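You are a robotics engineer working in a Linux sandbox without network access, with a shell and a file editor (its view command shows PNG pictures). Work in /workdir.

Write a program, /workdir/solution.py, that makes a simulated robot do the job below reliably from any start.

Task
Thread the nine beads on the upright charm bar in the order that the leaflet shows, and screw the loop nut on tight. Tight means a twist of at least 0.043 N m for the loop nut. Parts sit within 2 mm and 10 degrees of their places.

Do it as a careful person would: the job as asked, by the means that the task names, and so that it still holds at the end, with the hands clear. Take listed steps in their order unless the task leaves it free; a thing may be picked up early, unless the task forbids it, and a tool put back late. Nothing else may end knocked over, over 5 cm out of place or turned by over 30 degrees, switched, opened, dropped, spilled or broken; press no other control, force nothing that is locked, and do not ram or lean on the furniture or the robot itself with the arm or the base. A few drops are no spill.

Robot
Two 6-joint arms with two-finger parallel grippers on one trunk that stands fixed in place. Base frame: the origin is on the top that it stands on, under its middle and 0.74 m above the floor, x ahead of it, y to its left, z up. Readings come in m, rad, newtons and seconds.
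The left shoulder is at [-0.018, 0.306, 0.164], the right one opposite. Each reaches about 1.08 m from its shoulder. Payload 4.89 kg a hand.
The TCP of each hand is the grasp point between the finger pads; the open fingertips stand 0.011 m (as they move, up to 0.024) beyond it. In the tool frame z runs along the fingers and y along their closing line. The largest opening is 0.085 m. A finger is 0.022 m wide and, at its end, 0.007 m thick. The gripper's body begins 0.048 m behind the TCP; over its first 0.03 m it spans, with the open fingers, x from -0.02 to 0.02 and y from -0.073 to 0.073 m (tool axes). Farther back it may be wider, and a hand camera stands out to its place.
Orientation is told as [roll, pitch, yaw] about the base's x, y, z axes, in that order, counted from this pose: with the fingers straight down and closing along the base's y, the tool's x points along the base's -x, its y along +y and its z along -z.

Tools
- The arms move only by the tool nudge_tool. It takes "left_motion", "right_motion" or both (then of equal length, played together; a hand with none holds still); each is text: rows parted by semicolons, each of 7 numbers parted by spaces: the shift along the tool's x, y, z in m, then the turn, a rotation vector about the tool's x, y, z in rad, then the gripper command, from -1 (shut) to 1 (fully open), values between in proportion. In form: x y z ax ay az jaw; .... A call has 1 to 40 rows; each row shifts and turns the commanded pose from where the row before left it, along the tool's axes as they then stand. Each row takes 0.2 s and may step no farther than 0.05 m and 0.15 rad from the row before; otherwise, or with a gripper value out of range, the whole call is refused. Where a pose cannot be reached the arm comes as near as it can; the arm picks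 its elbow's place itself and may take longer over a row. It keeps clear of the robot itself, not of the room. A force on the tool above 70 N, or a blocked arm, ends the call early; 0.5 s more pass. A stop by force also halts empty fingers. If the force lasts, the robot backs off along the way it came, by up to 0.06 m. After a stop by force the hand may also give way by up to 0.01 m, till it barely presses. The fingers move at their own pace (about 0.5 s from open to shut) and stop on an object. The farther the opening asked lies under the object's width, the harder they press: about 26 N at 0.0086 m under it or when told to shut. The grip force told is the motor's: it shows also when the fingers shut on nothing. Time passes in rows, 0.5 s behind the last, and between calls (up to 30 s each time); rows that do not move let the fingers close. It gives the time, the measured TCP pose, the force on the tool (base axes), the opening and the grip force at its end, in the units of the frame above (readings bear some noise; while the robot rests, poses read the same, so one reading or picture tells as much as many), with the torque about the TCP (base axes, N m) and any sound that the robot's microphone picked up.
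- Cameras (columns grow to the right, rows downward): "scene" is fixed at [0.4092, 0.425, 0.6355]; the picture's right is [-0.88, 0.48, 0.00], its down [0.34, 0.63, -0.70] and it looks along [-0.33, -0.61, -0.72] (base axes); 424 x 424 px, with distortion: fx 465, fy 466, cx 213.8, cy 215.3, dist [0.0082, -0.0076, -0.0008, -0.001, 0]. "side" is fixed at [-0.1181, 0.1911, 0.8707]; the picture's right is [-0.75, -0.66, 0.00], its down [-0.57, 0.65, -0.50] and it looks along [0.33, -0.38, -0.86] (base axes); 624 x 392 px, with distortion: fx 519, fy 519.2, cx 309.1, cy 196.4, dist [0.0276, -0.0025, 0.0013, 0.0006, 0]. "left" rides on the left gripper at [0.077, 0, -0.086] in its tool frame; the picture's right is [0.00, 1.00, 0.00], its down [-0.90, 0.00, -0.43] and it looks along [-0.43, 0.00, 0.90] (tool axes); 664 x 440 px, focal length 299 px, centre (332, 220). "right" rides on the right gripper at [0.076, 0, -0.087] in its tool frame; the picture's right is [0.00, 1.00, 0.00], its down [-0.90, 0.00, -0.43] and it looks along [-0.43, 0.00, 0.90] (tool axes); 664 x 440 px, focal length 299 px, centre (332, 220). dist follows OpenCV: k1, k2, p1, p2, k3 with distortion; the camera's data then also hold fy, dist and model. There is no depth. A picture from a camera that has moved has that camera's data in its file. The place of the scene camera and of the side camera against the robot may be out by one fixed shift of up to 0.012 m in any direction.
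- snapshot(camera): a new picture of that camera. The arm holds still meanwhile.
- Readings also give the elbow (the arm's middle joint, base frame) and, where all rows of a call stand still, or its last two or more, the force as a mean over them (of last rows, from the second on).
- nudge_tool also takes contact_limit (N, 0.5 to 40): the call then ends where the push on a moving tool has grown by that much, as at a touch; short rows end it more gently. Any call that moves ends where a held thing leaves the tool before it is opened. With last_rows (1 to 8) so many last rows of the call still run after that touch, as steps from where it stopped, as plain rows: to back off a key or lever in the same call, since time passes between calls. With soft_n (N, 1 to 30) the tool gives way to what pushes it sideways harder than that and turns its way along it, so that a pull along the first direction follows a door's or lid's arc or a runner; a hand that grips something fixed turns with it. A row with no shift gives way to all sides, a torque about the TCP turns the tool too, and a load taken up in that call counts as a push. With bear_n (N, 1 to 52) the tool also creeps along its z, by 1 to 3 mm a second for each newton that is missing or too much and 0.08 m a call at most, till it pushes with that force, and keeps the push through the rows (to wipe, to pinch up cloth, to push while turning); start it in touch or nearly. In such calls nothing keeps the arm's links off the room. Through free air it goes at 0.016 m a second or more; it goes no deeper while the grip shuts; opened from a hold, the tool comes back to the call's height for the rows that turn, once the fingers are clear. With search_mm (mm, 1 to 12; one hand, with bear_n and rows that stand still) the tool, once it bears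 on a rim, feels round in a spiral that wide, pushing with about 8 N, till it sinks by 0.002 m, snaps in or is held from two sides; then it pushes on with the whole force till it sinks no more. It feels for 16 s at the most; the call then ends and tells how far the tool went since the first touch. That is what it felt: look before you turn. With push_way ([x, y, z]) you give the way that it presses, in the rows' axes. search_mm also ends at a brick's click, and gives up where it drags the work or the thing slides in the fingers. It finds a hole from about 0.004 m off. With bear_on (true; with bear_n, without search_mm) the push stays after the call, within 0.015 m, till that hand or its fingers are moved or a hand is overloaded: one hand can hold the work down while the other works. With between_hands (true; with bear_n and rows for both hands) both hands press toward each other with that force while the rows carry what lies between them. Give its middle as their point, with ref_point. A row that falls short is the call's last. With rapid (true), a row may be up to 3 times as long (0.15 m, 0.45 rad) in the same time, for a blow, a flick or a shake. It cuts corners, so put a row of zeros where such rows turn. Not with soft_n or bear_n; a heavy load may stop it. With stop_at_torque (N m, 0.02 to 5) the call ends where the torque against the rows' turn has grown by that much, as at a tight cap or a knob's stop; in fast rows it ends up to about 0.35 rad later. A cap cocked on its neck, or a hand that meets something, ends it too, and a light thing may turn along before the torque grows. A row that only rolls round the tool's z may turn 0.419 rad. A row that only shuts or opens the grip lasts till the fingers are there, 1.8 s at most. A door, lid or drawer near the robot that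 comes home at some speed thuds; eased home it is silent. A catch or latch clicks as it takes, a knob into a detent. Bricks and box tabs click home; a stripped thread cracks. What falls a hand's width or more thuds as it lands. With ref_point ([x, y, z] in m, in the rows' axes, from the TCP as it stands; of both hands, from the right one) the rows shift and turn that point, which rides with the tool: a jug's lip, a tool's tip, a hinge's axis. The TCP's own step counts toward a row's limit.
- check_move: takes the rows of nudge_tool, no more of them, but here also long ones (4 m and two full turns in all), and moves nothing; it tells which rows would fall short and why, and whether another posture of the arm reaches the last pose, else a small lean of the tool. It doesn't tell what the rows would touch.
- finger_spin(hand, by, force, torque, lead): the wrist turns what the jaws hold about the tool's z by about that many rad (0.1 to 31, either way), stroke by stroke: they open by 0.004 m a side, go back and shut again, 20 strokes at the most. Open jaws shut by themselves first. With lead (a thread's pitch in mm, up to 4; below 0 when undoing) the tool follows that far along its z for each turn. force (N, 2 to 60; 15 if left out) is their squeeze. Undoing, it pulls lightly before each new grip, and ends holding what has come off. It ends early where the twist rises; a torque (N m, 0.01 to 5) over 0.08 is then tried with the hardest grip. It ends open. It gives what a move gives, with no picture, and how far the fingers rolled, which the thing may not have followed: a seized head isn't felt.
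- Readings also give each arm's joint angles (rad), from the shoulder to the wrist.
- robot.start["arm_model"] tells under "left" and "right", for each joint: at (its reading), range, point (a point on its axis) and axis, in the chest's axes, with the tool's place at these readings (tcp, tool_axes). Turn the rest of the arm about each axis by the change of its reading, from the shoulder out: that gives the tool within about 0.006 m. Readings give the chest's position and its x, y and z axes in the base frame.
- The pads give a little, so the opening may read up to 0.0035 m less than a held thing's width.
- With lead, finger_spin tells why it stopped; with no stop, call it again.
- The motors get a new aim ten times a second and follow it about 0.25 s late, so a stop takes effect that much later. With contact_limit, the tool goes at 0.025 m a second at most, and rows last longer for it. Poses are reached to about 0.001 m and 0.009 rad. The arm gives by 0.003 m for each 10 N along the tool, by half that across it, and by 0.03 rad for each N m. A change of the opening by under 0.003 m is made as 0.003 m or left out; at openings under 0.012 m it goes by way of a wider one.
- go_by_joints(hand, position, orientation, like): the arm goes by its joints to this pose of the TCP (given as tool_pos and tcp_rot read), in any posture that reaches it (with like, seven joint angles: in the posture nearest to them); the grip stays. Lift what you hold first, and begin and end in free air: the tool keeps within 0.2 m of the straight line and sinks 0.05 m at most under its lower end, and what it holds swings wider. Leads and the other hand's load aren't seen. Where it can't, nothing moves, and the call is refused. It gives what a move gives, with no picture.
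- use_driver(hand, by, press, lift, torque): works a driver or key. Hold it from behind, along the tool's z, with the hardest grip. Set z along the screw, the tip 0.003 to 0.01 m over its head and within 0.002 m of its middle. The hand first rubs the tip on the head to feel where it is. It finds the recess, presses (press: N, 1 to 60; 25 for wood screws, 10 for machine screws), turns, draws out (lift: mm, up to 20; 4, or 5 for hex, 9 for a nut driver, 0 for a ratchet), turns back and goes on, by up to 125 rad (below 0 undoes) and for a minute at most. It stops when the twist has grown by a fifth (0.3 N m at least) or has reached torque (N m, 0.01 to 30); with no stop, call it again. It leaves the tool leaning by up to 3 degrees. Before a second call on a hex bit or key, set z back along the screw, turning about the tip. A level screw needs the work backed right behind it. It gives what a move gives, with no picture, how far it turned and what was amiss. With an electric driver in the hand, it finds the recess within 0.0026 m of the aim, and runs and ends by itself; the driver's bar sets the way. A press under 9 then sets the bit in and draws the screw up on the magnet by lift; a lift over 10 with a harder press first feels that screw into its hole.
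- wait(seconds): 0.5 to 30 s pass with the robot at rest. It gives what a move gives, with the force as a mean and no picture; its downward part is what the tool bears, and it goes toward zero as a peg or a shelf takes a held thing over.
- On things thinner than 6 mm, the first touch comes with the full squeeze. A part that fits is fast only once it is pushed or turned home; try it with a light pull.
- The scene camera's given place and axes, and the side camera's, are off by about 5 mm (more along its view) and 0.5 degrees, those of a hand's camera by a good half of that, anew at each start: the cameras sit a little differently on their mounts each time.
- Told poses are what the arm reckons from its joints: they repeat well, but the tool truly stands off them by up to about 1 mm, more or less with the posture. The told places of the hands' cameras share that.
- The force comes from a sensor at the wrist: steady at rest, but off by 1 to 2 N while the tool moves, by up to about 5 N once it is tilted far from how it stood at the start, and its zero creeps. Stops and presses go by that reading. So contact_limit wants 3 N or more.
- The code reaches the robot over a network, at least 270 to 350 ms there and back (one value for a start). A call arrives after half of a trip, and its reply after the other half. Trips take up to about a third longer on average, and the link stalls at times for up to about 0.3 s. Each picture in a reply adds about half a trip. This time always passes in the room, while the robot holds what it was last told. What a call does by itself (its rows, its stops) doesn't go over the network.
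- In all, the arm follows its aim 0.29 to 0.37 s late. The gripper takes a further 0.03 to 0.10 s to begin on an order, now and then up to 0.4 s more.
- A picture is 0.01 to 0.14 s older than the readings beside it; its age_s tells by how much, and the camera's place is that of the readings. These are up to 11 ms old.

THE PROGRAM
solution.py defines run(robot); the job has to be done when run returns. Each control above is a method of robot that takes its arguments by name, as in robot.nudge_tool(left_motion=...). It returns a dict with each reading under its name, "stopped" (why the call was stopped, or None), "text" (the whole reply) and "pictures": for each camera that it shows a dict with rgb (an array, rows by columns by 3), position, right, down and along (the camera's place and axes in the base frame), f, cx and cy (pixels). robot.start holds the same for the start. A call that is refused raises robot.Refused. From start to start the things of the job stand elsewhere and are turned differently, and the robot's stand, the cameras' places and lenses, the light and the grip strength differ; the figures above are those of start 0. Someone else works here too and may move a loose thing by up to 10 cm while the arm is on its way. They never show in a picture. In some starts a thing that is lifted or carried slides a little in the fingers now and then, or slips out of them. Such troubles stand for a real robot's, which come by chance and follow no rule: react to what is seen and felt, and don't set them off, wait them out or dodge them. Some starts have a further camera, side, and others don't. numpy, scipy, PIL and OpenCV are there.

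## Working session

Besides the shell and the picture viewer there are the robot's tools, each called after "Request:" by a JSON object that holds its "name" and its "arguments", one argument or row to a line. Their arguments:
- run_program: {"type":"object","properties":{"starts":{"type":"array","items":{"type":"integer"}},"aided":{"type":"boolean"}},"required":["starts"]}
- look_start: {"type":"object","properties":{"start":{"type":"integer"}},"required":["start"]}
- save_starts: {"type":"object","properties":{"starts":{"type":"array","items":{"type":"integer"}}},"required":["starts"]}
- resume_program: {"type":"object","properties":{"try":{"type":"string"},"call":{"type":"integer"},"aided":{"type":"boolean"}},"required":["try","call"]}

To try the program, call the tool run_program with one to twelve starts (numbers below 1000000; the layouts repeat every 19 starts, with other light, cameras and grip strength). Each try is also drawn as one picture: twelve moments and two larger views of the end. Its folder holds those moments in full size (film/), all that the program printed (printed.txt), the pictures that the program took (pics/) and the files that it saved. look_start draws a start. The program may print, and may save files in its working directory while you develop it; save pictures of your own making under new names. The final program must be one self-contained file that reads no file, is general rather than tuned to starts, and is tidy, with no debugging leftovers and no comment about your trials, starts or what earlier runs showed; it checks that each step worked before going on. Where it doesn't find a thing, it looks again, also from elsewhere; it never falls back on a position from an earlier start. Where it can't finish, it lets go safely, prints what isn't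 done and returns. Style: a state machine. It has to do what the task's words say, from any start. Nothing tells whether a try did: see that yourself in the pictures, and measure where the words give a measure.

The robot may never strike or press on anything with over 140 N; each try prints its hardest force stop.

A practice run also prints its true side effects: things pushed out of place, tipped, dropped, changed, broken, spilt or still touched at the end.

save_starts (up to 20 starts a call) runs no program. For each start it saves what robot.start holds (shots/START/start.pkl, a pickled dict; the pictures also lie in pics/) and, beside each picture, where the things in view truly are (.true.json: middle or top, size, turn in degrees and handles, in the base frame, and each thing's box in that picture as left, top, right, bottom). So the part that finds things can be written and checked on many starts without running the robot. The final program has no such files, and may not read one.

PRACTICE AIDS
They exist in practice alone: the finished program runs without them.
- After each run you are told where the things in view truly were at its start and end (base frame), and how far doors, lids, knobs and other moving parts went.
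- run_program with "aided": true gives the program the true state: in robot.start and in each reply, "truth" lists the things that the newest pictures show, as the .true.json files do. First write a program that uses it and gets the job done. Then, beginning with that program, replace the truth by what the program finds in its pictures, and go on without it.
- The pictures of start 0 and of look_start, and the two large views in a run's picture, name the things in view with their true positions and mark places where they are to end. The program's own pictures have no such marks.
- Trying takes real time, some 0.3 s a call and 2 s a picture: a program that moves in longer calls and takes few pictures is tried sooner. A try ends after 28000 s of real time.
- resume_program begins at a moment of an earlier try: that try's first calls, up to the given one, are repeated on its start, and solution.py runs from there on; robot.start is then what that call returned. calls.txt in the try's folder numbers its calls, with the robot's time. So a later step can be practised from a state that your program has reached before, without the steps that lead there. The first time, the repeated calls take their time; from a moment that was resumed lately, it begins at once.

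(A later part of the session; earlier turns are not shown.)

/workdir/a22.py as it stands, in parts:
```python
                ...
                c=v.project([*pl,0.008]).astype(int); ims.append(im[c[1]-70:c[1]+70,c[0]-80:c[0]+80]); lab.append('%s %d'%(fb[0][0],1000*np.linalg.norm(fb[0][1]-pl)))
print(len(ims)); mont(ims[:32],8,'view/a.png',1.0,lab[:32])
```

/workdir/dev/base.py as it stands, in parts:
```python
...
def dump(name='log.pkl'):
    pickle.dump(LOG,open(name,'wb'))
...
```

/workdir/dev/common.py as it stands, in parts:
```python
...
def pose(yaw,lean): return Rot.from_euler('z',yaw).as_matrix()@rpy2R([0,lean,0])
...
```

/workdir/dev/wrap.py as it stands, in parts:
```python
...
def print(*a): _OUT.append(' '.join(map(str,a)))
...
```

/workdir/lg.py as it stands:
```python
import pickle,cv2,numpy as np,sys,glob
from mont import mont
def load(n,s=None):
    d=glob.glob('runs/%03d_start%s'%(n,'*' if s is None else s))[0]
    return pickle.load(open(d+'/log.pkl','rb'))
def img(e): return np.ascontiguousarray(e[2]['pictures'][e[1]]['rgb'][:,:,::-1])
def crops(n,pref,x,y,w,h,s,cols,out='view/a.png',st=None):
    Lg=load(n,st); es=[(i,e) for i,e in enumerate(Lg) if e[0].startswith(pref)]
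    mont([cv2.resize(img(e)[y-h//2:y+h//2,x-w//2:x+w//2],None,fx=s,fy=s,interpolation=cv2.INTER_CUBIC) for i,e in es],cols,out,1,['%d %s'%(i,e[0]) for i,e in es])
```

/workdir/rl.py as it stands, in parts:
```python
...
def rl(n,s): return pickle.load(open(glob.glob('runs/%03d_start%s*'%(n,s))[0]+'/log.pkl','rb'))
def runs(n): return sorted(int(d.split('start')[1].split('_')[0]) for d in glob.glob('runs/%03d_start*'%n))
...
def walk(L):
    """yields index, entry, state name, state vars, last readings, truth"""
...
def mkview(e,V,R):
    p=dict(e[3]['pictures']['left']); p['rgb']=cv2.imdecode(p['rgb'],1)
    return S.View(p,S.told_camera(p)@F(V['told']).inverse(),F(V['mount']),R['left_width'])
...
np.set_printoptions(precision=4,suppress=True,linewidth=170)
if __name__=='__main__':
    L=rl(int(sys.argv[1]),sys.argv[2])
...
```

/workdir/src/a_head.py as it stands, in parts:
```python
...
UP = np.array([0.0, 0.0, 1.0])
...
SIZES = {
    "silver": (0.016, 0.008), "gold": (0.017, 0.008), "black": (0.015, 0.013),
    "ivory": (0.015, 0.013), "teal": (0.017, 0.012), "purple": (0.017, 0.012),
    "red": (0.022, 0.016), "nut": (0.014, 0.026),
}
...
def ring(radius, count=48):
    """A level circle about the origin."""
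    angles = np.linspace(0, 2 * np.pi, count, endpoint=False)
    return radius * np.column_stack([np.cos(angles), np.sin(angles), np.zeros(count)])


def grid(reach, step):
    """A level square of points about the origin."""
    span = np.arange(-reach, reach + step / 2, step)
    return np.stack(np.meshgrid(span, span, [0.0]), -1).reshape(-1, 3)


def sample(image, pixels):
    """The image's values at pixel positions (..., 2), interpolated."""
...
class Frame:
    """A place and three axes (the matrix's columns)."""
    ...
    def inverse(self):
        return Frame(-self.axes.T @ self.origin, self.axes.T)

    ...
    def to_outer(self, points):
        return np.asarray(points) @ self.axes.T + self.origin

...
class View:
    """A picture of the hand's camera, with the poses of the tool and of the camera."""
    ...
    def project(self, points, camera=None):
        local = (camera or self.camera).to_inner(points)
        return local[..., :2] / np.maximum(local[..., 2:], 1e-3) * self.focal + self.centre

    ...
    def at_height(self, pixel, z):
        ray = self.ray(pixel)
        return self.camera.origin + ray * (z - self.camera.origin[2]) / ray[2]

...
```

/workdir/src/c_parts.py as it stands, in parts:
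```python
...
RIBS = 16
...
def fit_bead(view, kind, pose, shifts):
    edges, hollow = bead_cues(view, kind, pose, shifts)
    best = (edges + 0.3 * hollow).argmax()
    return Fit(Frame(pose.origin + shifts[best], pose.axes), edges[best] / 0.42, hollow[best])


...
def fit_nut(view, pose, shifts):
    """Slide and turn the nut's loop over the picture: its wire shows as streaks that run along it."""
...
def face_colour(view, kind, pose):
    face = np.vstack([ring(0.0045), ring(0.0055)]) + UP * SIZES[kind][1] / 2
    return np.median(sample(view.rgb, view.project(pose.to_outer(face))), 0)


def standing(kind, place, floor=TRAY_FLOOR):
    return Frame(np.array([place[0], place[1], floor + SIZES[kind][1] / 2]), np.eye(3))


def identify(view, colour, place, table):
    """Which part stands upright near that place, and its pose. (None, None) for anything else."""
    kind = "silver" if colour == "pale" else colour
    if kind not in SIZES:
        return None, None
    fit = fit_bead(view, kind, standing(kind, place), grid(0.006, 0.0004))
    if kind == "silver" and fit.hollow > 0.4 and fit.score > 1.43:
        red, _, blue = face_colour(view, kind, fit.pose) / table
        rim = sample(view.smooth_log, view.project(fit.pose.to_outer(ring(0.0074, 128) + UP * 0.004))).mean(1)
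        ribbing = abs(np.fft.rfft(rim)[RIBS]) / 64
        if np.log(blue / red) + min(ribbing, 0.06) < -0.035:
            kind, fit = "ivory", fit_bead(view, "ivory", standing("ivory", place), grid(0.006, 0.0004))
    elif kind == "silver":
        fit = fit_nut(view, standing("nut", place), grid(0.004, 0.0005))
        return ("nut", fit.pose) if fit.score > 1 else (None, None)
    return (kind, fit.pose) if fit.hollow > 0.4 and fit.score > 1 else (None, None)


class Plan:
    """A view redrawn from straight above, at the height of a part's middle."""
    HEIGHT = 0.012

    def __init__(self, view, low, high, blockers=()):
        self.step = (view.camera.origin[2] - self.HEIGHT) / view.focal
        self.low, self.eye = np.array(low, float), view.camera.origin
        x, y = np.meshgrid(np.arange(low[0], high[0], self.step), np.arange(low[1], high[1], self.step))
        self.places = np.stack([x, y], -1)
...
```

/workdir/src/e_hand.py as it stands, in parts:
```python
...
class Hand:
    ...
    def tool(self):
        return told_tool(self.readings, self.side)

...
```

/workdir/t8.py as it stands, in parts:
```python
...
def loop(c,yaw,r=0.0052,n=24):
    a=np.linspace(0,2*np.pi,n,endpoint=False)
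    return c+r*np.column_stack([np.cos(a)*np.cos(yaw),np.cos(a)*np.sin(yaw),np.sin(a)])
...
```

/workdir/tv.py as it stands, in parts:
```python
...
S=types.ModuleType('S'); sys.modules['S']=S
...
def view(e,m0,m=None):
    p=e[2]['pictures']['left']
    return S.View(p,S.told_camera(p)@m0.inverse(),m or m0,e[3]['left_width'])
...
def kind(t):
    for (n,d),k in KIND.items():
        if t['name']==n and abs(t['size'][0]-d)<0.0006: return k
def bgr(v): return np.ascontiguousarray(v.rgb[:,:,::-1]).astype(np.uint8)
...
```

```bash
cd /workdir; cat tv.py; cat > a23.py <<'P'
from rl import *
import glob
rows=[]
for n in (10,11,12,13,14,15,17,19):
  for s in runs(n):
    try: L=rl(n,s)
    except Exception as ex: continue
    v=None
    for i,e,st,V,R,T in walk(L):
        if e[0]=='call' and e[1]=='snapshot': last=(e,V,R)
        if e[0]=='fn' and e[1]=='identify' and T:
            t=[t for t in T if kind(t)=='nut']
            place=np.array(e[2][2])
            if t and np.linalg.norm(np.array(t[0]['centre'][:2])-place[:2])<0.013 and t[0]['centre'][2]<0.03:
                v=mkview(*last); c=np.array(t[0]['centre'])
                rows.append((n,s,i,v,place,c,t[0]['yaw'],np.array(V['table'])))
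pickle.dump([(n,s,i,(v.rgb.astype(np.uint8),v.focal,v.centre,(v.tool.origin,v.tool.axes),(v.camera.origin,v.camera.axes),v.opening),p,c,y,tb) for n,s,i,v,p,c,y,tb in rows],open('nuts.pkl','wb'))
for n,s,i,v,place,c,y,tb in rows:
    d=(c-v.camera.origin)[:2]; d/=np.linalg.norm(d); M=np.array([d,[-d[1],d[0]]])
    f=S.fit_nut(v,S.standing('nut',place),S.grid(0.004,0.0005))
    p2=v.at_height(v.project(np.append(place,0.012)),0.017)[:2]
    g=S.fit_nut(v,S.standing('nut',p2),S.grid(0.006,0.0005))
    print(n,s,i,'yaw',y,'blob',np.round(M@(place-c[:2])*1000,1),'fit',np.round(M@(f.pose.origin-c)[:2]*1000,1),round(f.score,2),'| new',np.round(M@(g.pose.origin-c)[:2]*1000,1),round(g.score,2))
P
python3 a23.py
```

```text
import sys,glob,pickle,types,os,time
import numpy as np, cv2
from lg import load,mont
S=types.ModuleType('S'); sys.modules['S']=S
exec(compile('\n\n'.join(open(f).read() for f in sorted(glob.glob('/workdir/src/[a-y]*.py'))),'SRC','exec'),S.__dict__)
SETS=[(10,s) for s in range(114,124)]
OLD=[(9,s) for s in (1,3,6,9,13,26)]
def told_mount(e): return S.told_tool(e[3],'left').inverse()@S.told_camera(e[2]['pictures']['left'])
def view(e,m0,m=None):
    p=e[2]['pictures']['left']
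    return S.View(p,S.told_camera(p)@m0.inverse(),m or m0,e[3]['left_width'])
_c={}
def get(n,s):
    L=load(n,s); m0=told_mount(L[0])
    m=S.calibrate_mount([view(e,m0) for e in L[:2]],m0)
    return L,m0,m
KIND={('ribbed bead',0.016):'silver',('barrel bead',0.015):'black',('barrel bead',0.017):'teal',('ring bead',0.017):'gold',('drum bead',0.022):'red',('loop nut',0.014):'nut',('spare bead',0.015):'ivory',('spare bead',0.017):'purple'}
def kind(t):
    for (n,d),k in KIND.items():
        if t['name']==n and abs(t['size'][0]-d)<0.0006: return k
def bgr(v): return np.ascontiguousarray(v.rgb[:,:,::-1]).astype(np.uint8)
np.set_printoptions(precision=2,suppress=True,linewidth=170)
11 190 43 yaw -66.0 blob [1.1 1.9] fit [ 1.2 -0.3] 1.9 | new [ 1.1 -0. ] 1.96
11 200 39 yaw -62.0 blob [1.7 1.8] fit [ 0.3 -0.8] 1.53 | new [ 1.2 -0.7] 1.5
11 200 381 yaw -62.0 blob [0.7 1.2] fit [ 0.8 -0.3] 1.63 | new [ 0.7 -0.3] 1.66
12 190 37 yaw -64.0 blob [-0.6  1. ] fit [-0.5 -0.5] 2.01 | new [-0.2 -0.9] 1.95
12 190 473 yaw -64.0 blob [-0.   1.3] fit [-0.5  0.5] 1.8 | new [-0.3  0.6] 1.72
12 192 39 yaw -55.0 blob [-0.1  1.7] fit [2.  0.3] 1.39 | new [1.9 0.3] 1.35
12 192 327 yaw -55.0 blob [-0.   1.7] fit [0.5 0.2] 1.38 | new [ 0.9 -0.3] 1.35
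12 194 35 yaw -58.0 blob [0.3 0.2] fit [ 0.3 -0.3] 1.27 | new [ 0.5 -0.7] 1.3
12 194 162 yaw -58.0 blob [ 0.2 -0.8] fit [1.7 0.2] 1.38 | new [0.9 0.2] 1.38
12 195 43 yaw -54.0 blob [2.  1.1] fit [ 0.9 -1.2] 1.25 | new [ 0.3 -1.8] 1.24
12 195 341 yaw -54.0 blob [ 0.5 -0.2] fit [-0.4  0.3] 1.79 | new [0.3 0.2] 1.69
12 198 35 yaw -56.0 blob [0.7 0.9] fit [ 0.6 -1.1] 1.44 | new [ 0.6 -0.8] 1.48
12 198 325 yaw -56.0 blob [-0.1  1. ] fit [0.3 0. ] 1.45 | new [0.2 0.5] 1.45
12 202 304 yaw -78.0 blob [2.9 2.2] fit [-0.6  1.2] 1.38 | new [-1.   1.6] 1.4
12 202 352 yaw -78.0 blob [5.2 2. ] fit [ 1.7 -0.4] 1.31 | new [-0.8  0.5] 1.63
12 205 35 yaw -66.0 blob [-0.1  0.9] fit [ 0.9 -0.6] 1.46 | new [ 0.1 -1.1] 1.55
12 205 324 yaw -66.0 blob [-0.3  0.2] fit [-0.3 -0.3] 1.64 | new [-0.  -0.2] 1.56
12 207 35 yaw -43.0 blob [-0.1  0.3] fit [ 1.9 -0.7] 1.32 | new [1.2 0.7] 1.31
12 207 342 yaw -43.0 blob [0.4 0.2] fit [0.4 0.2] 1.36 | new [0.7 0.7] 1.32
14 190 346 yaw -64.0 blob [-0.3  1.6] fit [-0.2  0. ] 1.86 | new [ 0.2 -0.2] 1.87
14 190 389 yaw -64.0 blob [0.8 1.7] fit [ 0.2 -0.8] 1.85 | new [ 1.2 -0.2] 1.71
14 194 289 yaw -58.0 blob [ 1.2 -0.7] fit [ 2.2 -0.7] 1.3 | new [ 2.5 -0.6] 1.34
14 194 342 yaw -58.0 blob [ 1.1 -0.3] fit [ 2.1 -0.3] 1.2 | new [-7.6  0.8] 1.21
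14 229 299 yaw -86.0 blob [4.8 2. ] fit [2.2 0.6] 1.2 | new [-4.   5.7] 1.6
14 229 341 yaw -86.0 blob [3.7 1.8] fit [-0.3  0.4] 1.18 | new [-4.5  5.4] 1.54
14 231 316 yaw -53.0 blob [-1.3  1.2] fit [-0.3  0.7] 1.5 | new [0.9 0.2] 1.49
14 231 358 yaw -53.0 blob [-1.4  1. ] fit [0.1 1. ] 1.42 | new [0.4 1.1] 1.45
14 234 299 yaw -83.0 blob [5.7 2.4] fit [ 3.1 -0.5] 1.26 | new [ 3.3 -0.2] 1.22
14 234 341 yaw -83.0 blob [2.1 0.9] fit [3.1 1.4] 1.3 | new [3.3 0.8] 1.21
14 235 37 yaw -54.0 blob [-0.7  0.2] fit [1.3 0.7] 1.34 | new [2.1 0.3] 1.32
14 235 364 yaw -54.0 blob [-0.4  1. ] fit [-0.4  0. ] 1.39 | new [-0.1  0.5] 1.37
14 237 37 yaw -74.0 blob [3.8 0.2] fit [ 0.3 -0.8] 1.2 | new [-1.6 -0.8] 1.41
14 237 350 yaw -74.0 blob [-0.8  0. ] fit [-1.3  0. ] 1.4 | new [-0.5 -0.5] 1.38
14 239 48 yaw -87.0 blob [6.3 0.3] fit [3.3 1.3] 1.15 | new [-2.8  4.7] 1.3
14 239 342 yaw -87.0 blob [3.3 1.3] fit [-0.8  5.2] 1.24 | new [-3.2  4.7] 1.51
14 241 296 yaw -76.0 blob [5.4 0.7] fit [ 3.3 -0.6] 1.31 | new [ 0.  -0.1] 1.56
14 241 338 yaw -76.0 blob [2.1 1.9] fit [0. 0.] 1.53 | new [0.3 0.3] 1.48
14 242 331 yaw -70.0 blob [1.1 1.2] fit [-0.4 -0.4] 1.3 | new [ 0.8 -0.8] 1.26
14 244 298 yaw -59.0 blob [-0.8  0.7] fit [ 0.7 -0.9] 1.37 | new [ 1.5 -0.4] 1.42
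14 244 340 yaw -59.0 blob [-0.4  0.6] fit [ 3.1 -0.5] 1.32 | new [-7.6  1.7] 1.31
14 246 48 yaw -64.0 blob [0.8 0.5] fit [1.8 1. ] 1.17 | new [-7.8  1.9] 1.31
14 246 359 yaw -64.0 blob [3.  0.7] fit [ 2.5 -0.3] 1.18 | new [ 2.8 -0.3] 1.13
15 300 315 yaw -66.0 blob [1.6 0.7] fit [ 0.5 -0.3] 1.61 | new [ 0.8 -0.4] 1.56
15 300 357 yaw -66.0 blob [1.9 1.4] fit [ 1.3 -0.6] 1.38 | new [ 1.  -0.7] 1.36
15 301 305 yaw -59.0 blob [0.2 1.7] fit [1.7 0.6] 1.53 | new [2.  0.5] 1.56
15 301 347 yaw -60.0 blob [2.3 1.9] fit [ 0.8 -0.1] 1.58 | new [ 1.  -0.2] 1.54
15 302 297 yaw -43.0 blob [1.4 0.5] fit [0.9 1.5] 1.3 | new [1.1 1.4] 1.34
15 302 351 yaw -43.0 blob [0.2 0.2] fit [0.7 0.7] 1.36 | new [1.  0.6] 1.4
15 303 331 yaw -64.0 blob [ 2.  -0.9] fit [ 1.  -0.4] 1.88 | new [ 1.3 -0.4] 1.82
15 303 374 yaw -64.0 blob [ 2.4 -0.1] fit [ 1.4 -0.6] 1.66 | new [ 1.2 -0.6] 1.67
15 304 401 yaw -64.0 blob [2.6 2.3] fit [0.6 0.7] 1.32 | new [-6.1  3.3] 1.29
15 305 304 yaw -86.0 blob [2.6 1.8] fit [-0.4  1.4] 1.29 | new [ 2.6 -0.3] 1.24
15 305 347 yaw -86.0 blob [5.2 1. ] fit [2.7 0.6] 1.05 | new [ 2.2 -1. ] 1.07
17 310 48 yaw -83.0 blob [7.9 0.3] fit [3.9 0.5] 1.16 | new [-0.2 -0.5] 1.29
17 310 258 yaw -83.0 blob [7.3 1.1] fit [ 3.3 -0.8] 1.27 | new [ 0.8 -0.3] 1.33
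17 311 37 yaw -54.0 blob [ 1.3 -0.4] fit [ 1.3 -0.4] 1.65 | new [ 1.6 -0. ] 1.65
17 311 292 yaw -54.0 blob [ 1.1 -0.9] fit [ 2.1 -0.4] 1.47 | new [ 1.5 -0.4] 1.48
17 312 258 yaw -56.0 blob [ 0.6 -0.1] fit [ 0.1 -0.6] 1.7 | new [ 0.3 -1.2] 1.71
17 313 259 yaw -74.0 blob [4.3 1.1] fit [ 0.8 -0.9] 1.34 | new [-0.6 -0.5] 1.8
19 399 369 yaw -64.0 blob [5.9 0.5] fit [ 0.9 -0.2] 1.17 | new [-0.3 -0.1] 1.33
19 401 326 yaw -55.0 blob [0.1 0.8] fit [-0.6 -0.5] 1.98 | new [-0.8 -0.2] 1.95
19 401 370 yaw -55.0 blob [0.7 0.6] fit [-1.1  0.6] 1.16 | new [-1.2 -0.7] 1.1
19 404 37 yaw -57.0 blob [ 6.3 -0. ] fit [2.3 0. ] 1.41 | new [-0.  0.] 1.47
19 404 361 yaw -57.0 blob [ 0.4 -0.1] fit [ 1.9 -0.7] 1.19 | new [ 1.8 -0.7] 1.15
19 407 312 yaw -56.0 blob [-1.4  0.7] fit [-0.9  0.7] 1.44 | new [-0.4  0.6] 1.42
19 407 355 yaw -56.0 blob [2.2 1.1] fit [-0.  -1.5] 1.44 | new [-0.1 -1.1] 1.47
19 410 320 yaw -87.0 blob [ 6.4 -0. ] fit [ 3.9 -1. ] 1.17 | new [-0.1 -0.5] 1.3
19 410 363 yaw -87.0 blob [7.3 0.2] fit [3.3 1.2] 0.84 | new [ 0.3 -0.3] 1.43
19 410 396 yaw -87.0 blob [ 6.8 -0.4] fit [ 3.3 -1.8] 1.23 | new [ 0.4 -0.8] 1.27
19 413 344 yaw -70.0 blob [0.1 1.3] fit [-1.4 -0.7] 1.51 | new [-1.7 -0.2] 1.52
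```

```bash
cd /workdir; cat > a24.py <<'P'
from rl import *
def load():
    out=[]
    for n,s,i,(rgb,f,c,t,cam,op),p,cc,y,tb in pickle.load(open('nuts.pkl','rb')):
        tool=S.Frame(*t); v=S.View({'rgb':rgb,'f':f,'cx':c[0]+.5,'cy':c[1]+.5},tool,tool.inverse()@S.Frame(*cam),op)
        out.append((n,s,i,v,p,cc,y,tb))
    return out
if __name__=='__main__':
    D=load(); ims=[]
    for n,s,i,v,p,c,y,tb in D:
        if (s,i) in {(194,342),(229,299),(234,299),(239,342),(244,340),(246,48),(304,401),(305,347),(310,48),(410,363),(190,43),(401,370)}:
            u=v.project(c).round().astype(int); im=bgr(v)[u[1]-40:u[1]+40,u[0]-40:u[0]+40]
            im=cv2.resize(im,None,fx=4,fy=4,interpolation=cv2.INTER_CUBIC)
            for z in (-0.013,-0.002):
                for q in v.project(c+S.ring(0.007,16)+z*S.UP): cv2.circle(im,tuple(((q-u+40.5)*4).astype(int)),1,(0,0,255),-1)
            cv2.putText(im,'%d %d'%(s,y),(4,16),0,0.5,(0,255,255)); ims.append(im)
    cv2.imwrite('view/a.png',np.vstack([np.hstack(ims[k:k+4]) for k in range(0,12,4)]))
P
python3 a24.py
```

```text
(no output)
```

View /workdir/view/a.png

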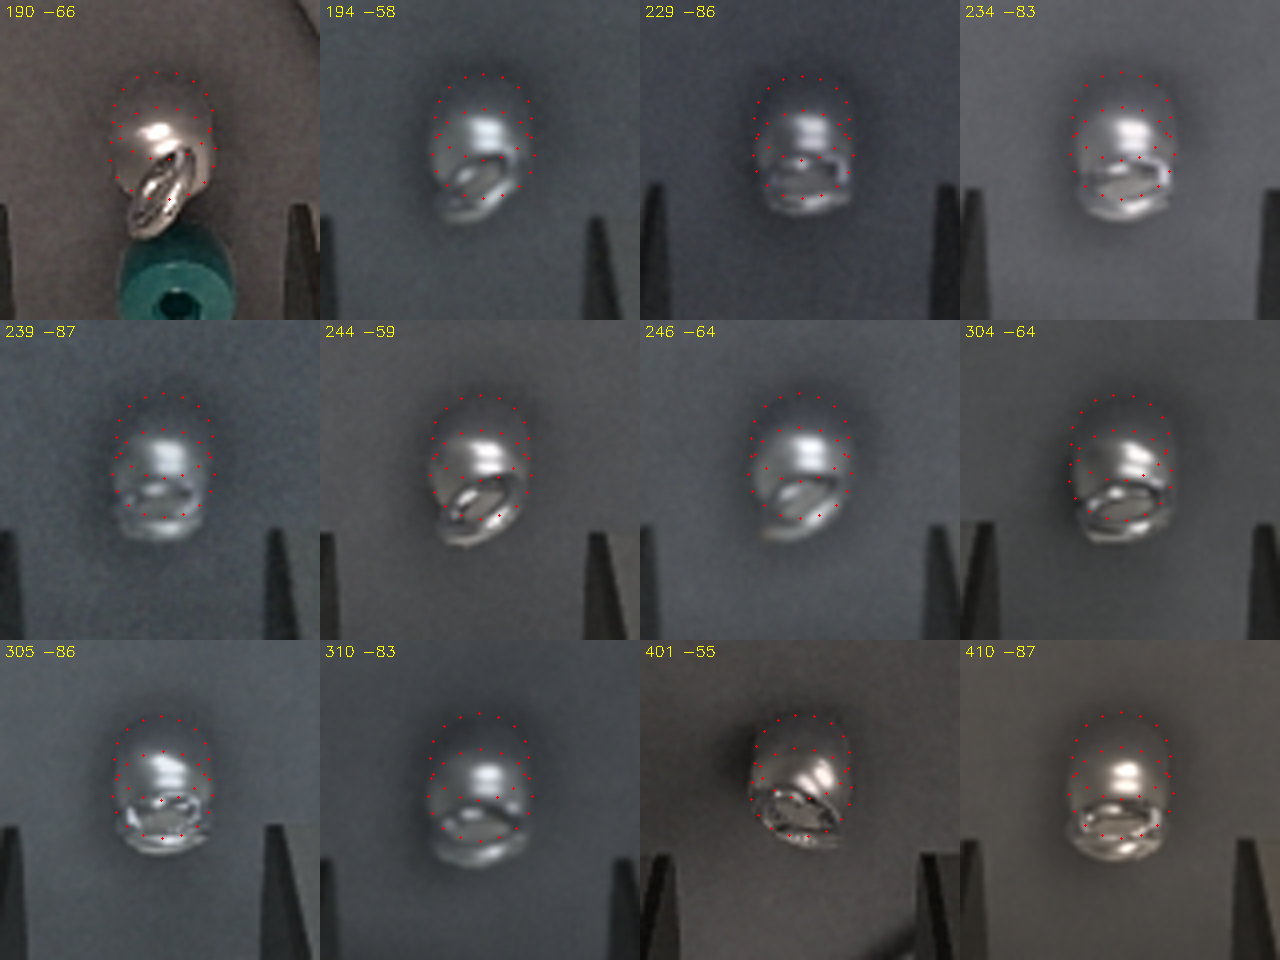

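```bash
cd /workdir; cat > a25.py <<'P'
from a24 import *
D=load(); out=[]
for n,s,i,v,place,c,y,tb in D:
    d=(c-v.camera.origin)[:2]; d/=np.linalg.norm(d); M=np.array([d,[-d[1],d[0]]])
    pts=S.standing('nut',place).origin+S.grid(0.014,0.0007)
    sh=S.sample(v.smooth_log,v.project(pts)).mean(-1)
    w=np.clip(sh-np.median(sh)-0.08,0,0.15)*(np.linalg.norm(pts[:,:2]-place,axis=1)<0.014)
    p2=w@pts/w.sum()
    g=S.fit_nut(v,S.standing('nut',p2),S.grid(0.003,0.0005))
    out.append([*(M@(p2-c)[:2]*1000),*(M@(g.pose.origin-c)[:2]*1000),g.score])
out=np.array(out); print(out.mean(0),out.std(0),out.min(0),out.max(0),sep='\n'); print(np.sort(out[:,4])[:10])
P
python3 a25.py
```

```text
[ 0.4313  0.5173  0.6562 -0.1174  1.4479]
[0.6887 0.5252 1.0621 0.7281 0.2206]
[-1.5824 -0.5688 -1.5887 -1.7643  1.0285]
[2.0507 1.6673 3.3288 1.4375 2.0435]
[1.0285 1.0679 1.1037 1.156  1.1575 1.1705 1.1816 1.1854 1.2014 1.2222]
```

```bash
cd /workdir; python3 - <<'P'
p='src/c_parts.py'
s=open(p).read()
old="""    elif kind == "silver":
        fit = fit_nut(view, standing("nut", place), grid(0.004, 0.0005))
        return ("nut", fit.pose) if fit.score > 1 else (None, None)
"""
new="""    elif kind == "silver":
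        pose = standing("nut", middle_of_sheen(view, standing("nut", place).origin))
        return ("nut", pose) if fit_nut(view, pose, grid(0.004, 0.0005)).score > 1 else (None, None)
"""
assert old in s
s=s.replace(old,new)
old='''def identify(view'''
new='''def middle_of_sheen(view, guess):
    """The middle of what is brighter than its ground, in a level disc about the guess."""
    shifts = grid(0.014, 0.0007)
    shade = sample(view.smooth_log, view.project(guess + shifts)).mean(-1)
    weights = np.clip(shade - np.median(shade) - 0.08, 1e-6, 0.15) * (np.linalg.norm(shifts, axis=1) < 0.014)
    return guess + weights @ shifts / weights.sum()


def identify(view'''
s=s.replace(old,new)
open(p,'w').write(s)
P
cat > a26.py <<'P'
from rl import *
import collections
res=collections.defaultdict(list)
for n in (11,12,13,14,15,17,19):
  for s in runs(n):
    try: L=rl(n,s)
    except Exception as ex: continue
    for i,e,st,V,R,T in walk(L):
        if e[0]=='call' and e[1]=='snapshot': last=(e,V,R)
        if e[0]=='fn' and e[1]=='identify' and T and e[2][1]=='pale':
            place=np.array(e[2][2]); v=mkview(*last)
            t=[t for t in T if kind(t) and np.linalg.norm(np.array(t['centre'][:2])-place[:2])<0.013 and t['centre'][2]<0.03]
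            k=kind(t[0]) if t else None
            r=S.identify(v,'pale',place,np.array(V['table']))
            pose=S.standing('nut',S.middle_of_sheen(v,S.standing('nut',place).origin))
            res[k,r[0]].append((round(S.fit_nut(v,pose,S.grid(0.004,0.0005)).score,2),n,s,i))
for k,v in res.items(): print(k,len(v),sorted(v)[:3],sorted(v)[-3:])
P
python3 a26.py
```

```text
('nut', 'nut') 70 [(np.float64(1.03), 15, 305, 347), (np.float64(1.1), 19, 401, 370), (np.float64(1.16), 19, 404, 361)] [(np.float64(1.94), 14, 190, 346), (np.float64(1.97), 11, 190, 43), (np.float64(2.04), 19, 401, 326)]
('silver', 'silver') 78 [(np.float64(0.99), 12, 198, 44), (np.float64(1.0), 14, 234, 309), (np.float64(1.01), 17, 311, 66)] [(np.float64(1.46), 12, 202, 35), (np.float64(1.49), 14, 190, 47), (np.float64(1.52), 19, 401, 47)]
('ivory', 'ivory') 37 [(np.float64(1.2), 15, 303, 38), (np.float64(1.23), 12, 198, 363), (np.float64(1.23), 12, 198, 421)] [(np.float64(1.46), 17, 313, 37), (np.float64(1.48), 12, 207, 302), (np.float64(1.55), 12, 202, 520)]
(None, None) 7 [(np.float64(0.31), 12, 198, 515), (np.float64(0.39), 12, 198, 404), (np.float64(0.42), 12, 194, 266)] [(np.float64(0.47), 12, 198, 431), (np.float64(0.52), 12, 198, 441), (np.float64(0.59), 12, 198, 488)]
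(None, 'nut') 3 [(np.float64(1.3), 12, 198, 468), (np.float64(1.92), 12, 198, 377), (np.float64(3.84), 12, 198, 387)] [(np.float64(1.3), 12, 198, 468), (np.float64(1.92), 12, 198, 377), (np.float64(3.84), 12, 198, 387)]
```

```bash
cd /workdir; cat > a27.py <<'P'
from rl import *
L=rl(12,198); ims=[]
for i,e,st,V,R,T in walk(L):
    if e[0]=='call' and e[1]=='snapshot': last=(e,V,R)
    if i in (468,377,387,515,404,431,441,488) and e[0]=='fn':
        v=mkview(*last); place=np.array(e[2][2]); u=v.project(np.append(place,0.012)).round().astype(int)
        im=cv2.copyMakeBorder(bgr(v),80,80,80,80,0)[u[1]:u[1]+160,u[0]:u[0]+160]; im=cv2.resize(im,None,fx=2,fy=2)
        cv2.putText(im,'%d %s'%(i,np.round(place,3)),(4,16),0,0.5,(0,255,255)); ims.append(im)
L=rl(19,410)
for i,e,st,V,R,T in walk(L):
    if i in (367,385): ims2=cv2.resize(bgr(mkview(e,V,R)),(640,424)); ims.append(ims2)
cv2.imwrite('view/a.png',np.vstack([np.hstack(ims[:4]),np.hstack(ims[4:8]),np.hstack(ims[8:])]))
P
python3 a27.py
```

```text
(no output)
```

View /workdir/view/a.png

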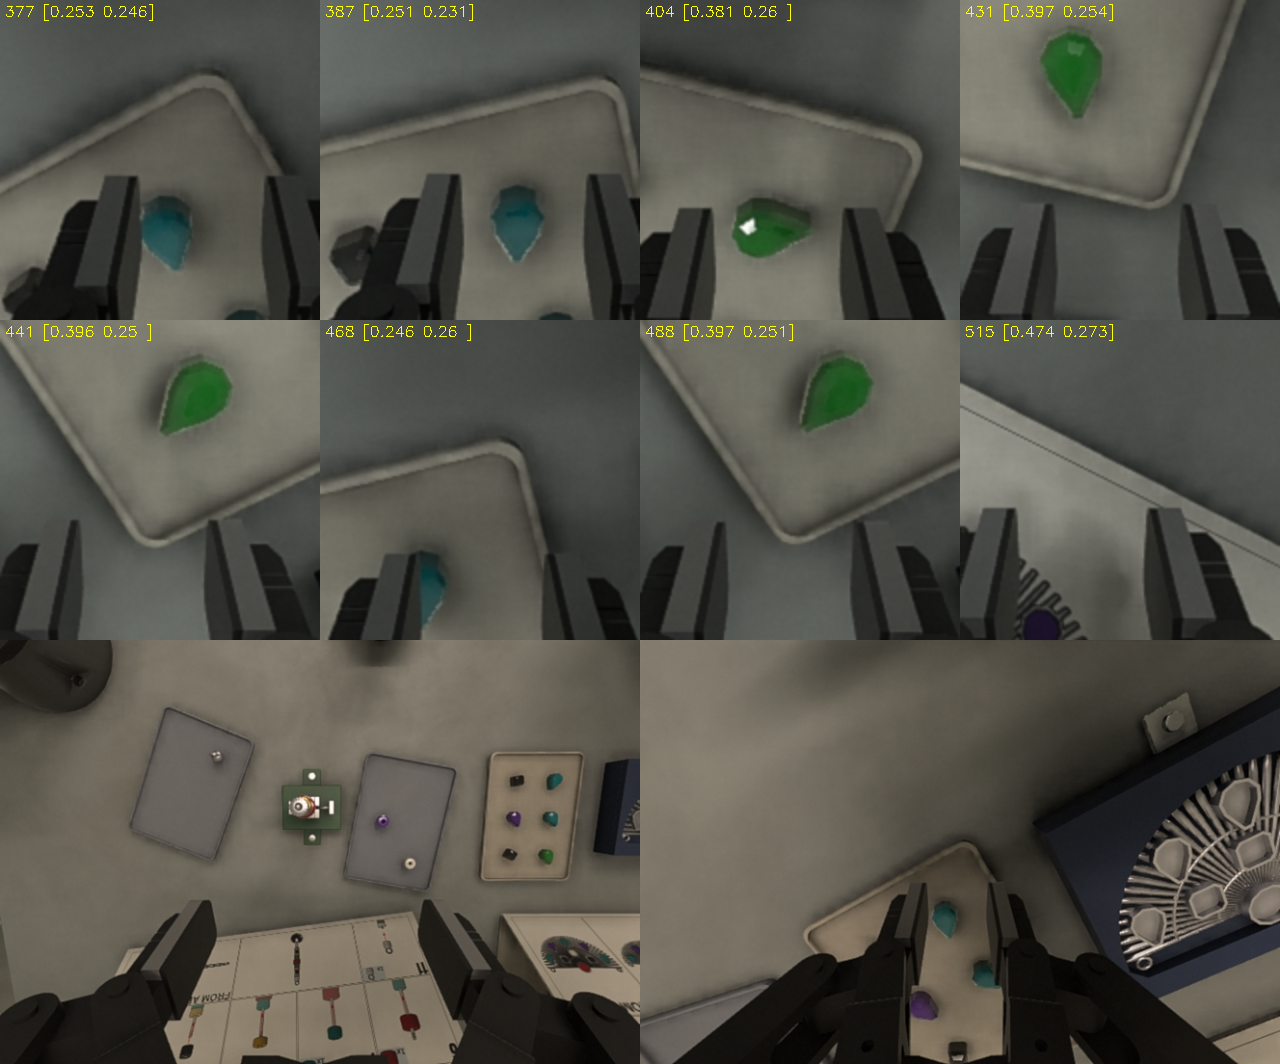

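```bash
cd /workdir; cat > a28.py <<'P'
from rl import *
import collections
res=collections.defaultdict(list)
for n in (11,12,13,14,15,17,18,19):
  for s in runs(n):
    try: L=rl(n,s)
    except Exception as ex: continue
    for i,e,st,V,R,T in walk(L):
        if e[0]=='call' and e[1]=='snapshot': last=(e,V,R)
        if e[0]=='fn' and e[1]=='identify' and T and e[2][1]=='pale':
            place=np.array(e[2][2]); v=mkview(*last)
            t=[t for t in T if kind(t) and np.linalg.norm(np.array(t['centre'][:2])-place[:2])<0.013 and t['centre'][2]<0.03]
            k=kind(t[0]) if t else None
            g=S.standing('nut',place).origin; sh=S.grid(0.014,0.0007)
            shade=S.sample(v.smooth_log,v.project(g+sh)).mean(-1)
            w=np.clip(shade-np.median(shade)-0.08,1e-6,0.15)*(np.linalg.norm(sh,axis=1)<0.014)
            m=w@sh/w.sum(); rms=np.sqrt(w@((sh-m)**2).sum(1)/w.sum())
            res[k].append((rms*1000,w.sum()/0.15*0.49,shade.max()-np.median(shade),np.linalg.norm(m)*1000))
for k,v in res.items():
    v=np.array(v); print(k,len(v),v.min(0),v.max(0))
print(np.array(res[None]))
P
python3 a28.py
```

```text
nut 78 [ 4.973  89.1375  0.7773  0.0892] [  5.8293 153.5548   1.1804   5.8445]
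silver 121 [  5.1764 103.2062   0.6811   0.88  ] [  7.6308 197.2452   1.0785   5.9525]
ivory 45 [  5.8771 146.2693   0.5988   0.0899] [  6.2319 199.8341   0.9553   1.4442]
None 10 [2.6782 0.0606 0.1115 2.4121] [ 6.8155 49.4016  0.3115 12.046 ]
[[ 5.6328 49.4016  0.1661  6.8514]
 [ 4.2949  0.0606  0.1115  2.4121]
 [ 6.5391 24.6897  0.1793  6.9379]
 [ 4.2674 26.0552  0.153   2.6441]
 [ 5.8593 43.6365  0.1604  6.2754]
 [ 5.9725  5.1132  0.1581  2.6009]
 [ 6.8155 38.8285  0.3115  9.1753]
 [ 5.5425 46.083   0.1595  7.492 ]
 [ 3.4052  5.9234  0.1699  3.0022]
 [ 2.6782  5.2095  0.16   12.046 ]]
```

```bash
cd /workdir; python3 - <<'P'
p='src/c_parts.py'
s=open(p).read()
a=s.index("def middle_of_sheen"); b=s.index("class Plan")
new='''def find_nut(view, place):
    """The pose of the nut near that place, or None. It shows as a glinting patch with the streaks of a loop."""
    middle, shifts = standing("nut", place).origin, grid(0.014, 0.0007)
    shifts = shifts[np.linalg.norm(shifts, axis=1) < 0.014]
    shade = sample(view.smooth_log, view.project(middle + shifts)).mean(-1)
    sheen = shade - np.median(sample(view.smooth_log, view.project(middle + ring(0.014))).mean(-1))
    if sheen.max() < 0.5:
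        return None
    pose = standing("nut", middle + np.average(shifts, 0, np.clip(sheen - 0.08, 0, 0.15)))
    return pose if fit_nut(view, pose, grid(0.004, 0.0005)).score > 0.9 else None


def identify(view, colour, place, table):
    """Which part stands upright near that place, and its pose. (None, None) for anything else."""
    kind = "silver" if colour == "pale" else colour
    if kind not in SIZES:
        return None, None
    fit = fit_bead(view, kind, standing(kind, place), grid(0.006, 0.0004))
    if kind == "silver" and fit.hollow > 0.4 and fit.score > 1.43:
        red, _, blue = face_colour(view, kind, fit.pose) / table
        rim = sample(view.smooth_log, view.project(fit.pose.to_outer(ring(0.0074, 128) + UP * 0.004))).mean(1)
        ribbing = abs(np.fft.rfft(rim)[RIBS]) / 64
        if np.log(blue / red) + min(ribbing, 0.06) < -0.035:
            kind, fit = "ivory", fit_bead(view, "ivory", standing("ivory", place), grid(0.006, 0.0004))
    elif kind == "silver":
        pose = find_nut(view, place)
        return pose and "nut", pose
    return (kind, fit.pose) if fit.hollow > 0.4 and fit.score > 1 else (None, None)


'''
open(p,'w').write(s[:a]+new+s[b:])
P
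cat > a29.py <<'P'
from rl import *
import collections
res=collections.defaultdict(list)
for n in (11,12,13,14,15,17,18,19):
  for s in runs(n):
    try: L=rl(n,s)
    except Exception as ex: continue
    for i,e,st,V,R,T in walk(L):
        if e[0]=='call' and e[1]=='snapshot': last=(e,V,R)
        if e[0]=='fn' and e[1]=='identify' and T:
            place=np.array(e[2][2]); v=mkview(*last)
            t=[t for t in T if kind(t) and np.linalg.norm(np.array(t['centre'][:2])-place[:2])<0.013 and t['centre'][2]<0.03]
            k=(kind(t[0]),t[0]['tilt']>20) if t else None
            r=S.identify(v,e[2][1],place,np.array(V['table']))
            err=np.linalg.norm(r[1].origin[:2]-t[0]['centre'][:2])*1000 if t and r[0] else 0
            extra=(0,0)
            if e[2][1]=='pale':
                f=S.fit_bead(v,'silver',S.standing('silver',place),S.grid(0.006,0.0004)); extra=(f.score,f.hollow)
            res[k,r[0]].append((err,*extra))
for k,v in res.items(): v=np.array(v); print(k,len(v),v.mean(0),v.min(0),v.max(0))
P
python3 a29.py
```

```text
(('nut', False), 'nut') 78 [1.1033 1.3397 0.123 ] [ 0.0572  1.1408 -0.0936] [3.6619 1.4798 0.3158]
(('silver', False), 'silver') 119 [1.7069 1.9515 1.0246] [0.1549 1.619  0.7219] [5.1203 2.2746 1.2711]
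(('black', False), 'black') 91 [1.0345 0.     0.    ] [0.1632 0.     0.    ] [3.1267 0.     0.    ]
(('gold', False), 'gold') 86 [0.9248 0.     0.    ] [0.0425 0.     0.    ] [2.6175 0.     0.    ]
(('teal', False), 'teal') 91 [0.9245 0.     0.    ] [0.1857 0.     0.    ] [2.8591 0.     0.    ]
(('red', False), 'red') 55 [1.1868 0.     0.    ] [0.1571 0.     0.    ] [2.1686 0.     0.    ]
(None, None) 19 [ 0.      0.4599 -0.0102] [ 0.      0.     -0.0471] [0.     1.1706 0.0387]
(('ivory', False), 'ivory') 45 [0.8404 1.9691 0.9553] [0.1108 1.7754 0.7571] [2.5358 2.1912 1.281 ]
(('purple', False), None) 1 [0. 0. 0.] [0 0 0] [0 0 0]
(('purple', False), 'purple') 1 [1.1816 0.     0.    ] [1.1816 0.     0.    ] [1.1816 0.     0.    ]
(('silver', True), 'silver') 2 [2.6876 1.9374 0.9078] [1.1759 1.8842 0.8769] [4.1994 1.9907 0.9387]
(('red', True), 'red') 5 [0.8838 0.     0.    ] [0.6215 0.     0.    ] [1.4587 0.     0.    ]
(('gold', True), None) 5 [0. 0. 0.] [0 0 0] [0 0 0]
(('black', True), 'black') 2 [3.2454 0.     0.    ] [3.2225 0.     0.    ] [3.2683 0.     0.    ]
(('teal', True), 'teal') 20 [1.7156 0.     0.    ] [0.175 0.    0.   ] [4.2815 0.     0.    ]
```

```bash
cd /workdir; cat > a30.py <<'P'
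from rl import *
ims=[]
for n in (11,12,13,14,15,17,18,19):
  for s in runs(n):
    try: L=rl(n,s)
    except Exception as ex: continue
    for i,e,st,V,R,T in walk(L):
        if e[0]=='call' and e[1]=='snapshot': last=(e,V,R)
        if e[0]=='fn' and e[1]=='identify' and T and e[2][1]=='pale':
            place=np.array(e[2][2]); v=mkview(*last)
            t=[t for t in T if kind(t) and np.linalg.norm(np.array(t['centre'][:2])-place[:2])<0.013 and t['centre'][2]<0.03]
            r=S.identify(v,e[2][1],place,np.array(V['table']))
            if t and r[0]:
                d=(r[1].origin[:2]-t[0]['centre'][:2])*1000
                if np.linalg.norm(d)>3:
                    print(n,s,i,r[0],d,t[0]['centre'],t[0]['tilt'],V['grip'])
                    c=np.array(t[0]['centre']);u=v.project(c).round().astype(int); im=cv2.resize(bgr(v)[u[1]-40:u[1]+40,u[0]-40:u[0]+40],None,fx=3,fy=3,interpolation=cv2.INTER_CUBIC)
                    for cc,col in ((c,(0,0,255)),(r[1].origin,(0,255,0))):
                        for q in v.project(cc+S.ring(0.0073,16)+0.004*S.UP): cv2.circle(im,tuple(((q-u+40.5)*3).astype(int)),1,col,-1)
                    ims.append(im)
while len(ims)%5: ims.append(ims[0]*0)
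cv2.imwrite('view/a.png',np.vstack([np.hstack(ims[k:k+5]) for k in range(0,len(ims),5)]))
P
python3 a30.py
```

```text
15 304 401 nut [1.1337 3.4819] [0.121, -0.258, 0.017] 0 None
18 320 412 silver [ 0.2439 -4.2741] [0.265, -0.119, 0.004] 0 None
18 320 429 silver [-1.8625 -3.7894] [0.265, -0.119, 0.004] 0 [np.float64(-0.7853981633974483), 0.0]
18 320 438 silver [ 0.5249 -3.9553] [0.265, -0.119, 0.004] 0 [np.float64(1.0471975511965976), -0.15]
18 320 450 silver [-1.3664 -3.2104] [0.265, -0.119, 0.004] 0 None
18 320 462 silver [ 0.5112 -3.7328] [0.265, -0.119, 0.004] 0 None
18 320 482 silver [-0.8085 -4.094 ] [0.265, -0.119, 0.004] 0 [np.float64(-0.7853981633974483), 0.0]
18 320 494 silver [-1.466  -3.0679] [0.265, -0.119, 0.004] 0 None
18 320 508 silver [ 0.6571 -3.7448] [0.265, -0.119, 0.004] 0 None
18 320 529 silver [-1.3531 -3.1219] [0.265, -0.119, 0.004] 0 [np.float64(-0.7853981633974483), 0.15]
18 320 541 silver [-2.6657 -2.8345] [0.265, -0.119, 0.004] 0 None
18 320 554 silver [ 0.2002 -4.8457] [0.265, -0.119, 0.004] 0 None
18 320 574 silver [-1.7977 -3.212 ] [0.265, -0.119, 0.004] 0 [np.float64(-0.7853981633974483), 0.0]
18 320 592 silver [ 0.1764 -4.4365] [0.265, -0.119, 0.004] 0 None
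18 320 601 silver [-1.4667  2.6943] [0.265, -0.119, 0.004] 0 [np.float64(1.5707963267948966), -0.15]
18 324 84 silver [-2.0436  4.0812] [0.306, -0.015, 0.004] 0 None
18 324 93 silver [-1.6263  3.7025] [0.306, -0.015, 0.004] 0 [np.float64(-1.0471975511965976), -0.15]
18 324 105 silver [-0.0628  4.9676] [0.306, -0.015, 0.004] 0 None
18 324 120 silver [0.9109 4.8509] [0.306, -0.015, 0.004] 0 None
18 324 133 silver [2.1851 4.6306] [0.306, -0.015, 0.004] 0 None
18 324 145 silver [-0.991  4.463] [0.306, -0.015, 0.004] 0 None
18 324 157 silver [-1.8537  3.5541] [0.306, -0.015, 0.004] 0 None
18 324 170 silver [-0.3836  4.6015] [0.306, -0.015, 0.004] 0 None
18 324 182 silver [1.0524 4.8374] [0.306, -0.015, 0.004] 0 None
18 324 194 silver [1.9722 4.6961] [0.306, -0.015, 0.004] 0 None
18 326 399 silver [-0.4714  4.1728] [0.256, 0.024, 0.004] 180 None
19 401 326 nut [-0.1353  3.0297] [0.166, -0.267, 0.017] 0 [np.float64(0.0), 0, -0.006]
```

View /workdir/view/a.png

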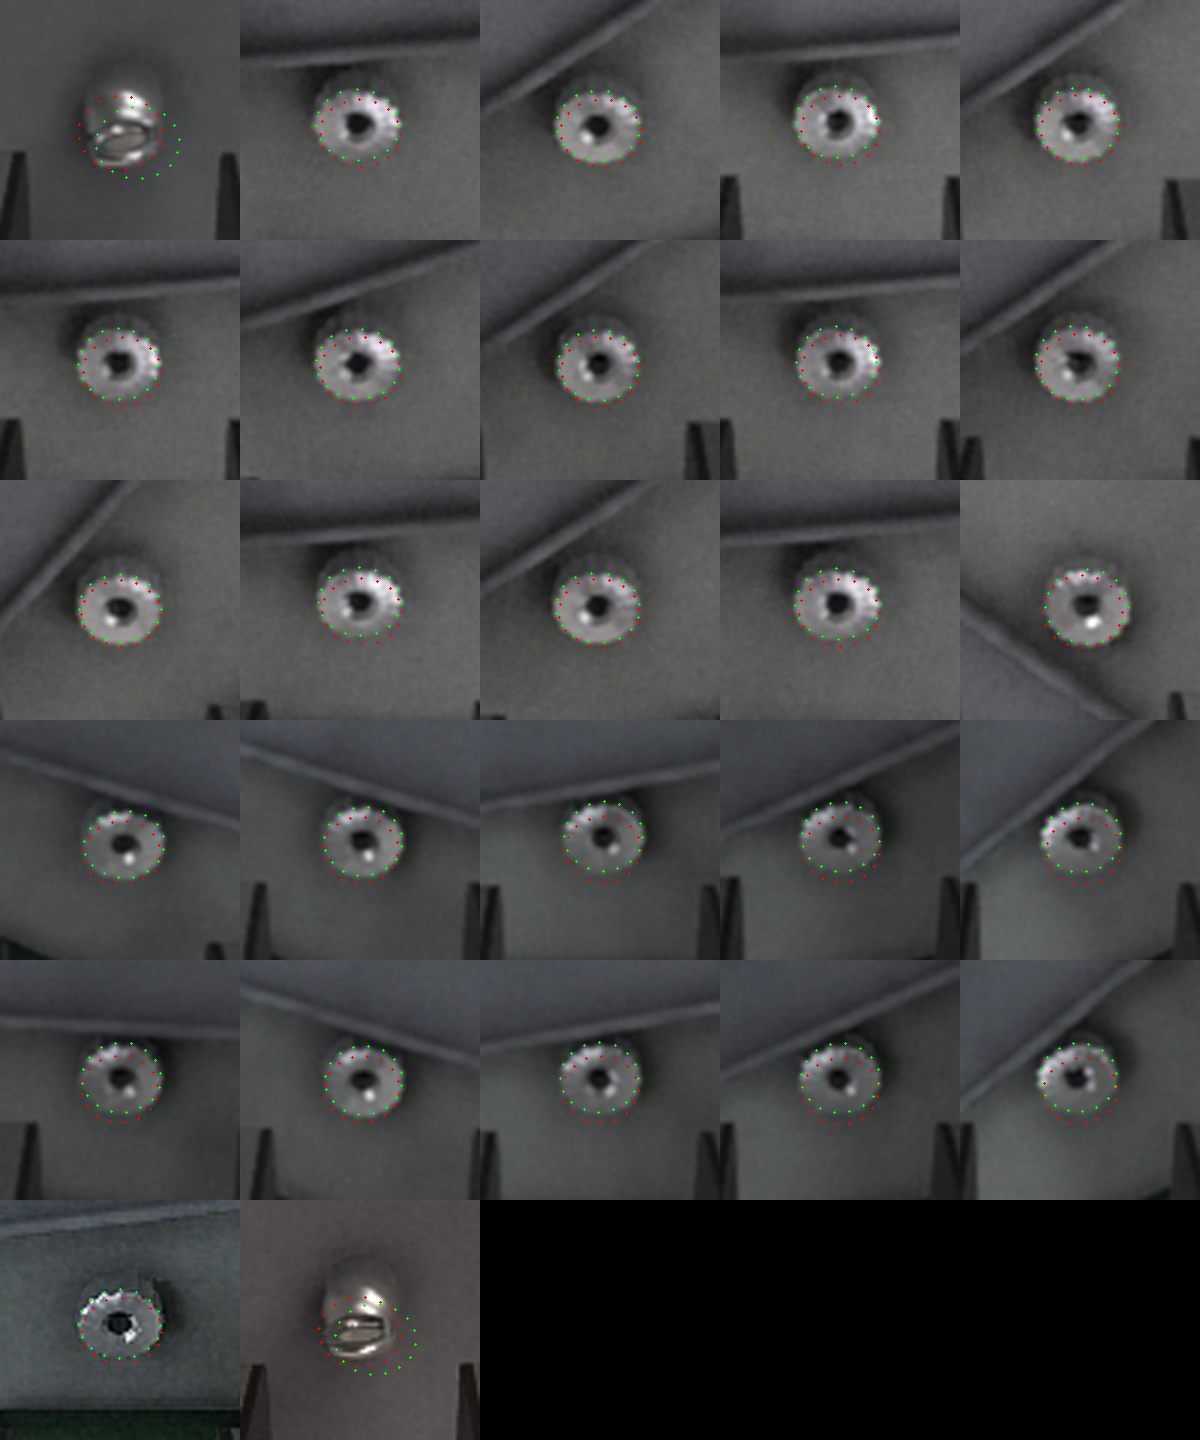

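```bash
cd /workdir; python3 - <<'P'
p='src/c_parts.py'
s=open(p).read()
old=s[s.index("    middle, shifts = standing(\"nut\", place).origin, grid(0.014"):s.index("    if sheen.max() < 0.5")]
new='''    middle, shifts = standing("nut", place).origin, grid(0.014, 0.0007)
    shade = sample(view.smooth_log, view.project(middle + shifts)).mean(-1)
    sheen = (shade - np.median(shade)) * (np.linalg.norm(shifts, axis=1) < 0.014)
'''
s=s.replace(old,new)
s=s.replace('''        return pose and "nut", pose
''','''        return ("nut" if pose else None), pose
''')
open(p,'w').write(s)
P
python3 a29.py | head -3
```

```text
(('nut', False), 'nut') 78 [0.9831 1.3397 0.123 ] [ 0.0193  1.1408 -0.0936] [2.1616 1.4798 0.3158]
(('silver', False), 'silver') 119 [1.7069 1.9515 1.0246] [0.1549 1.619  0.7219] [5.1203 2.2746 1.2711]
(('black', False), 'black') 91 [1.0345 0.     0.    ] [0.1632 0.     0.    ] [3.1267 0.     0.    ]
```

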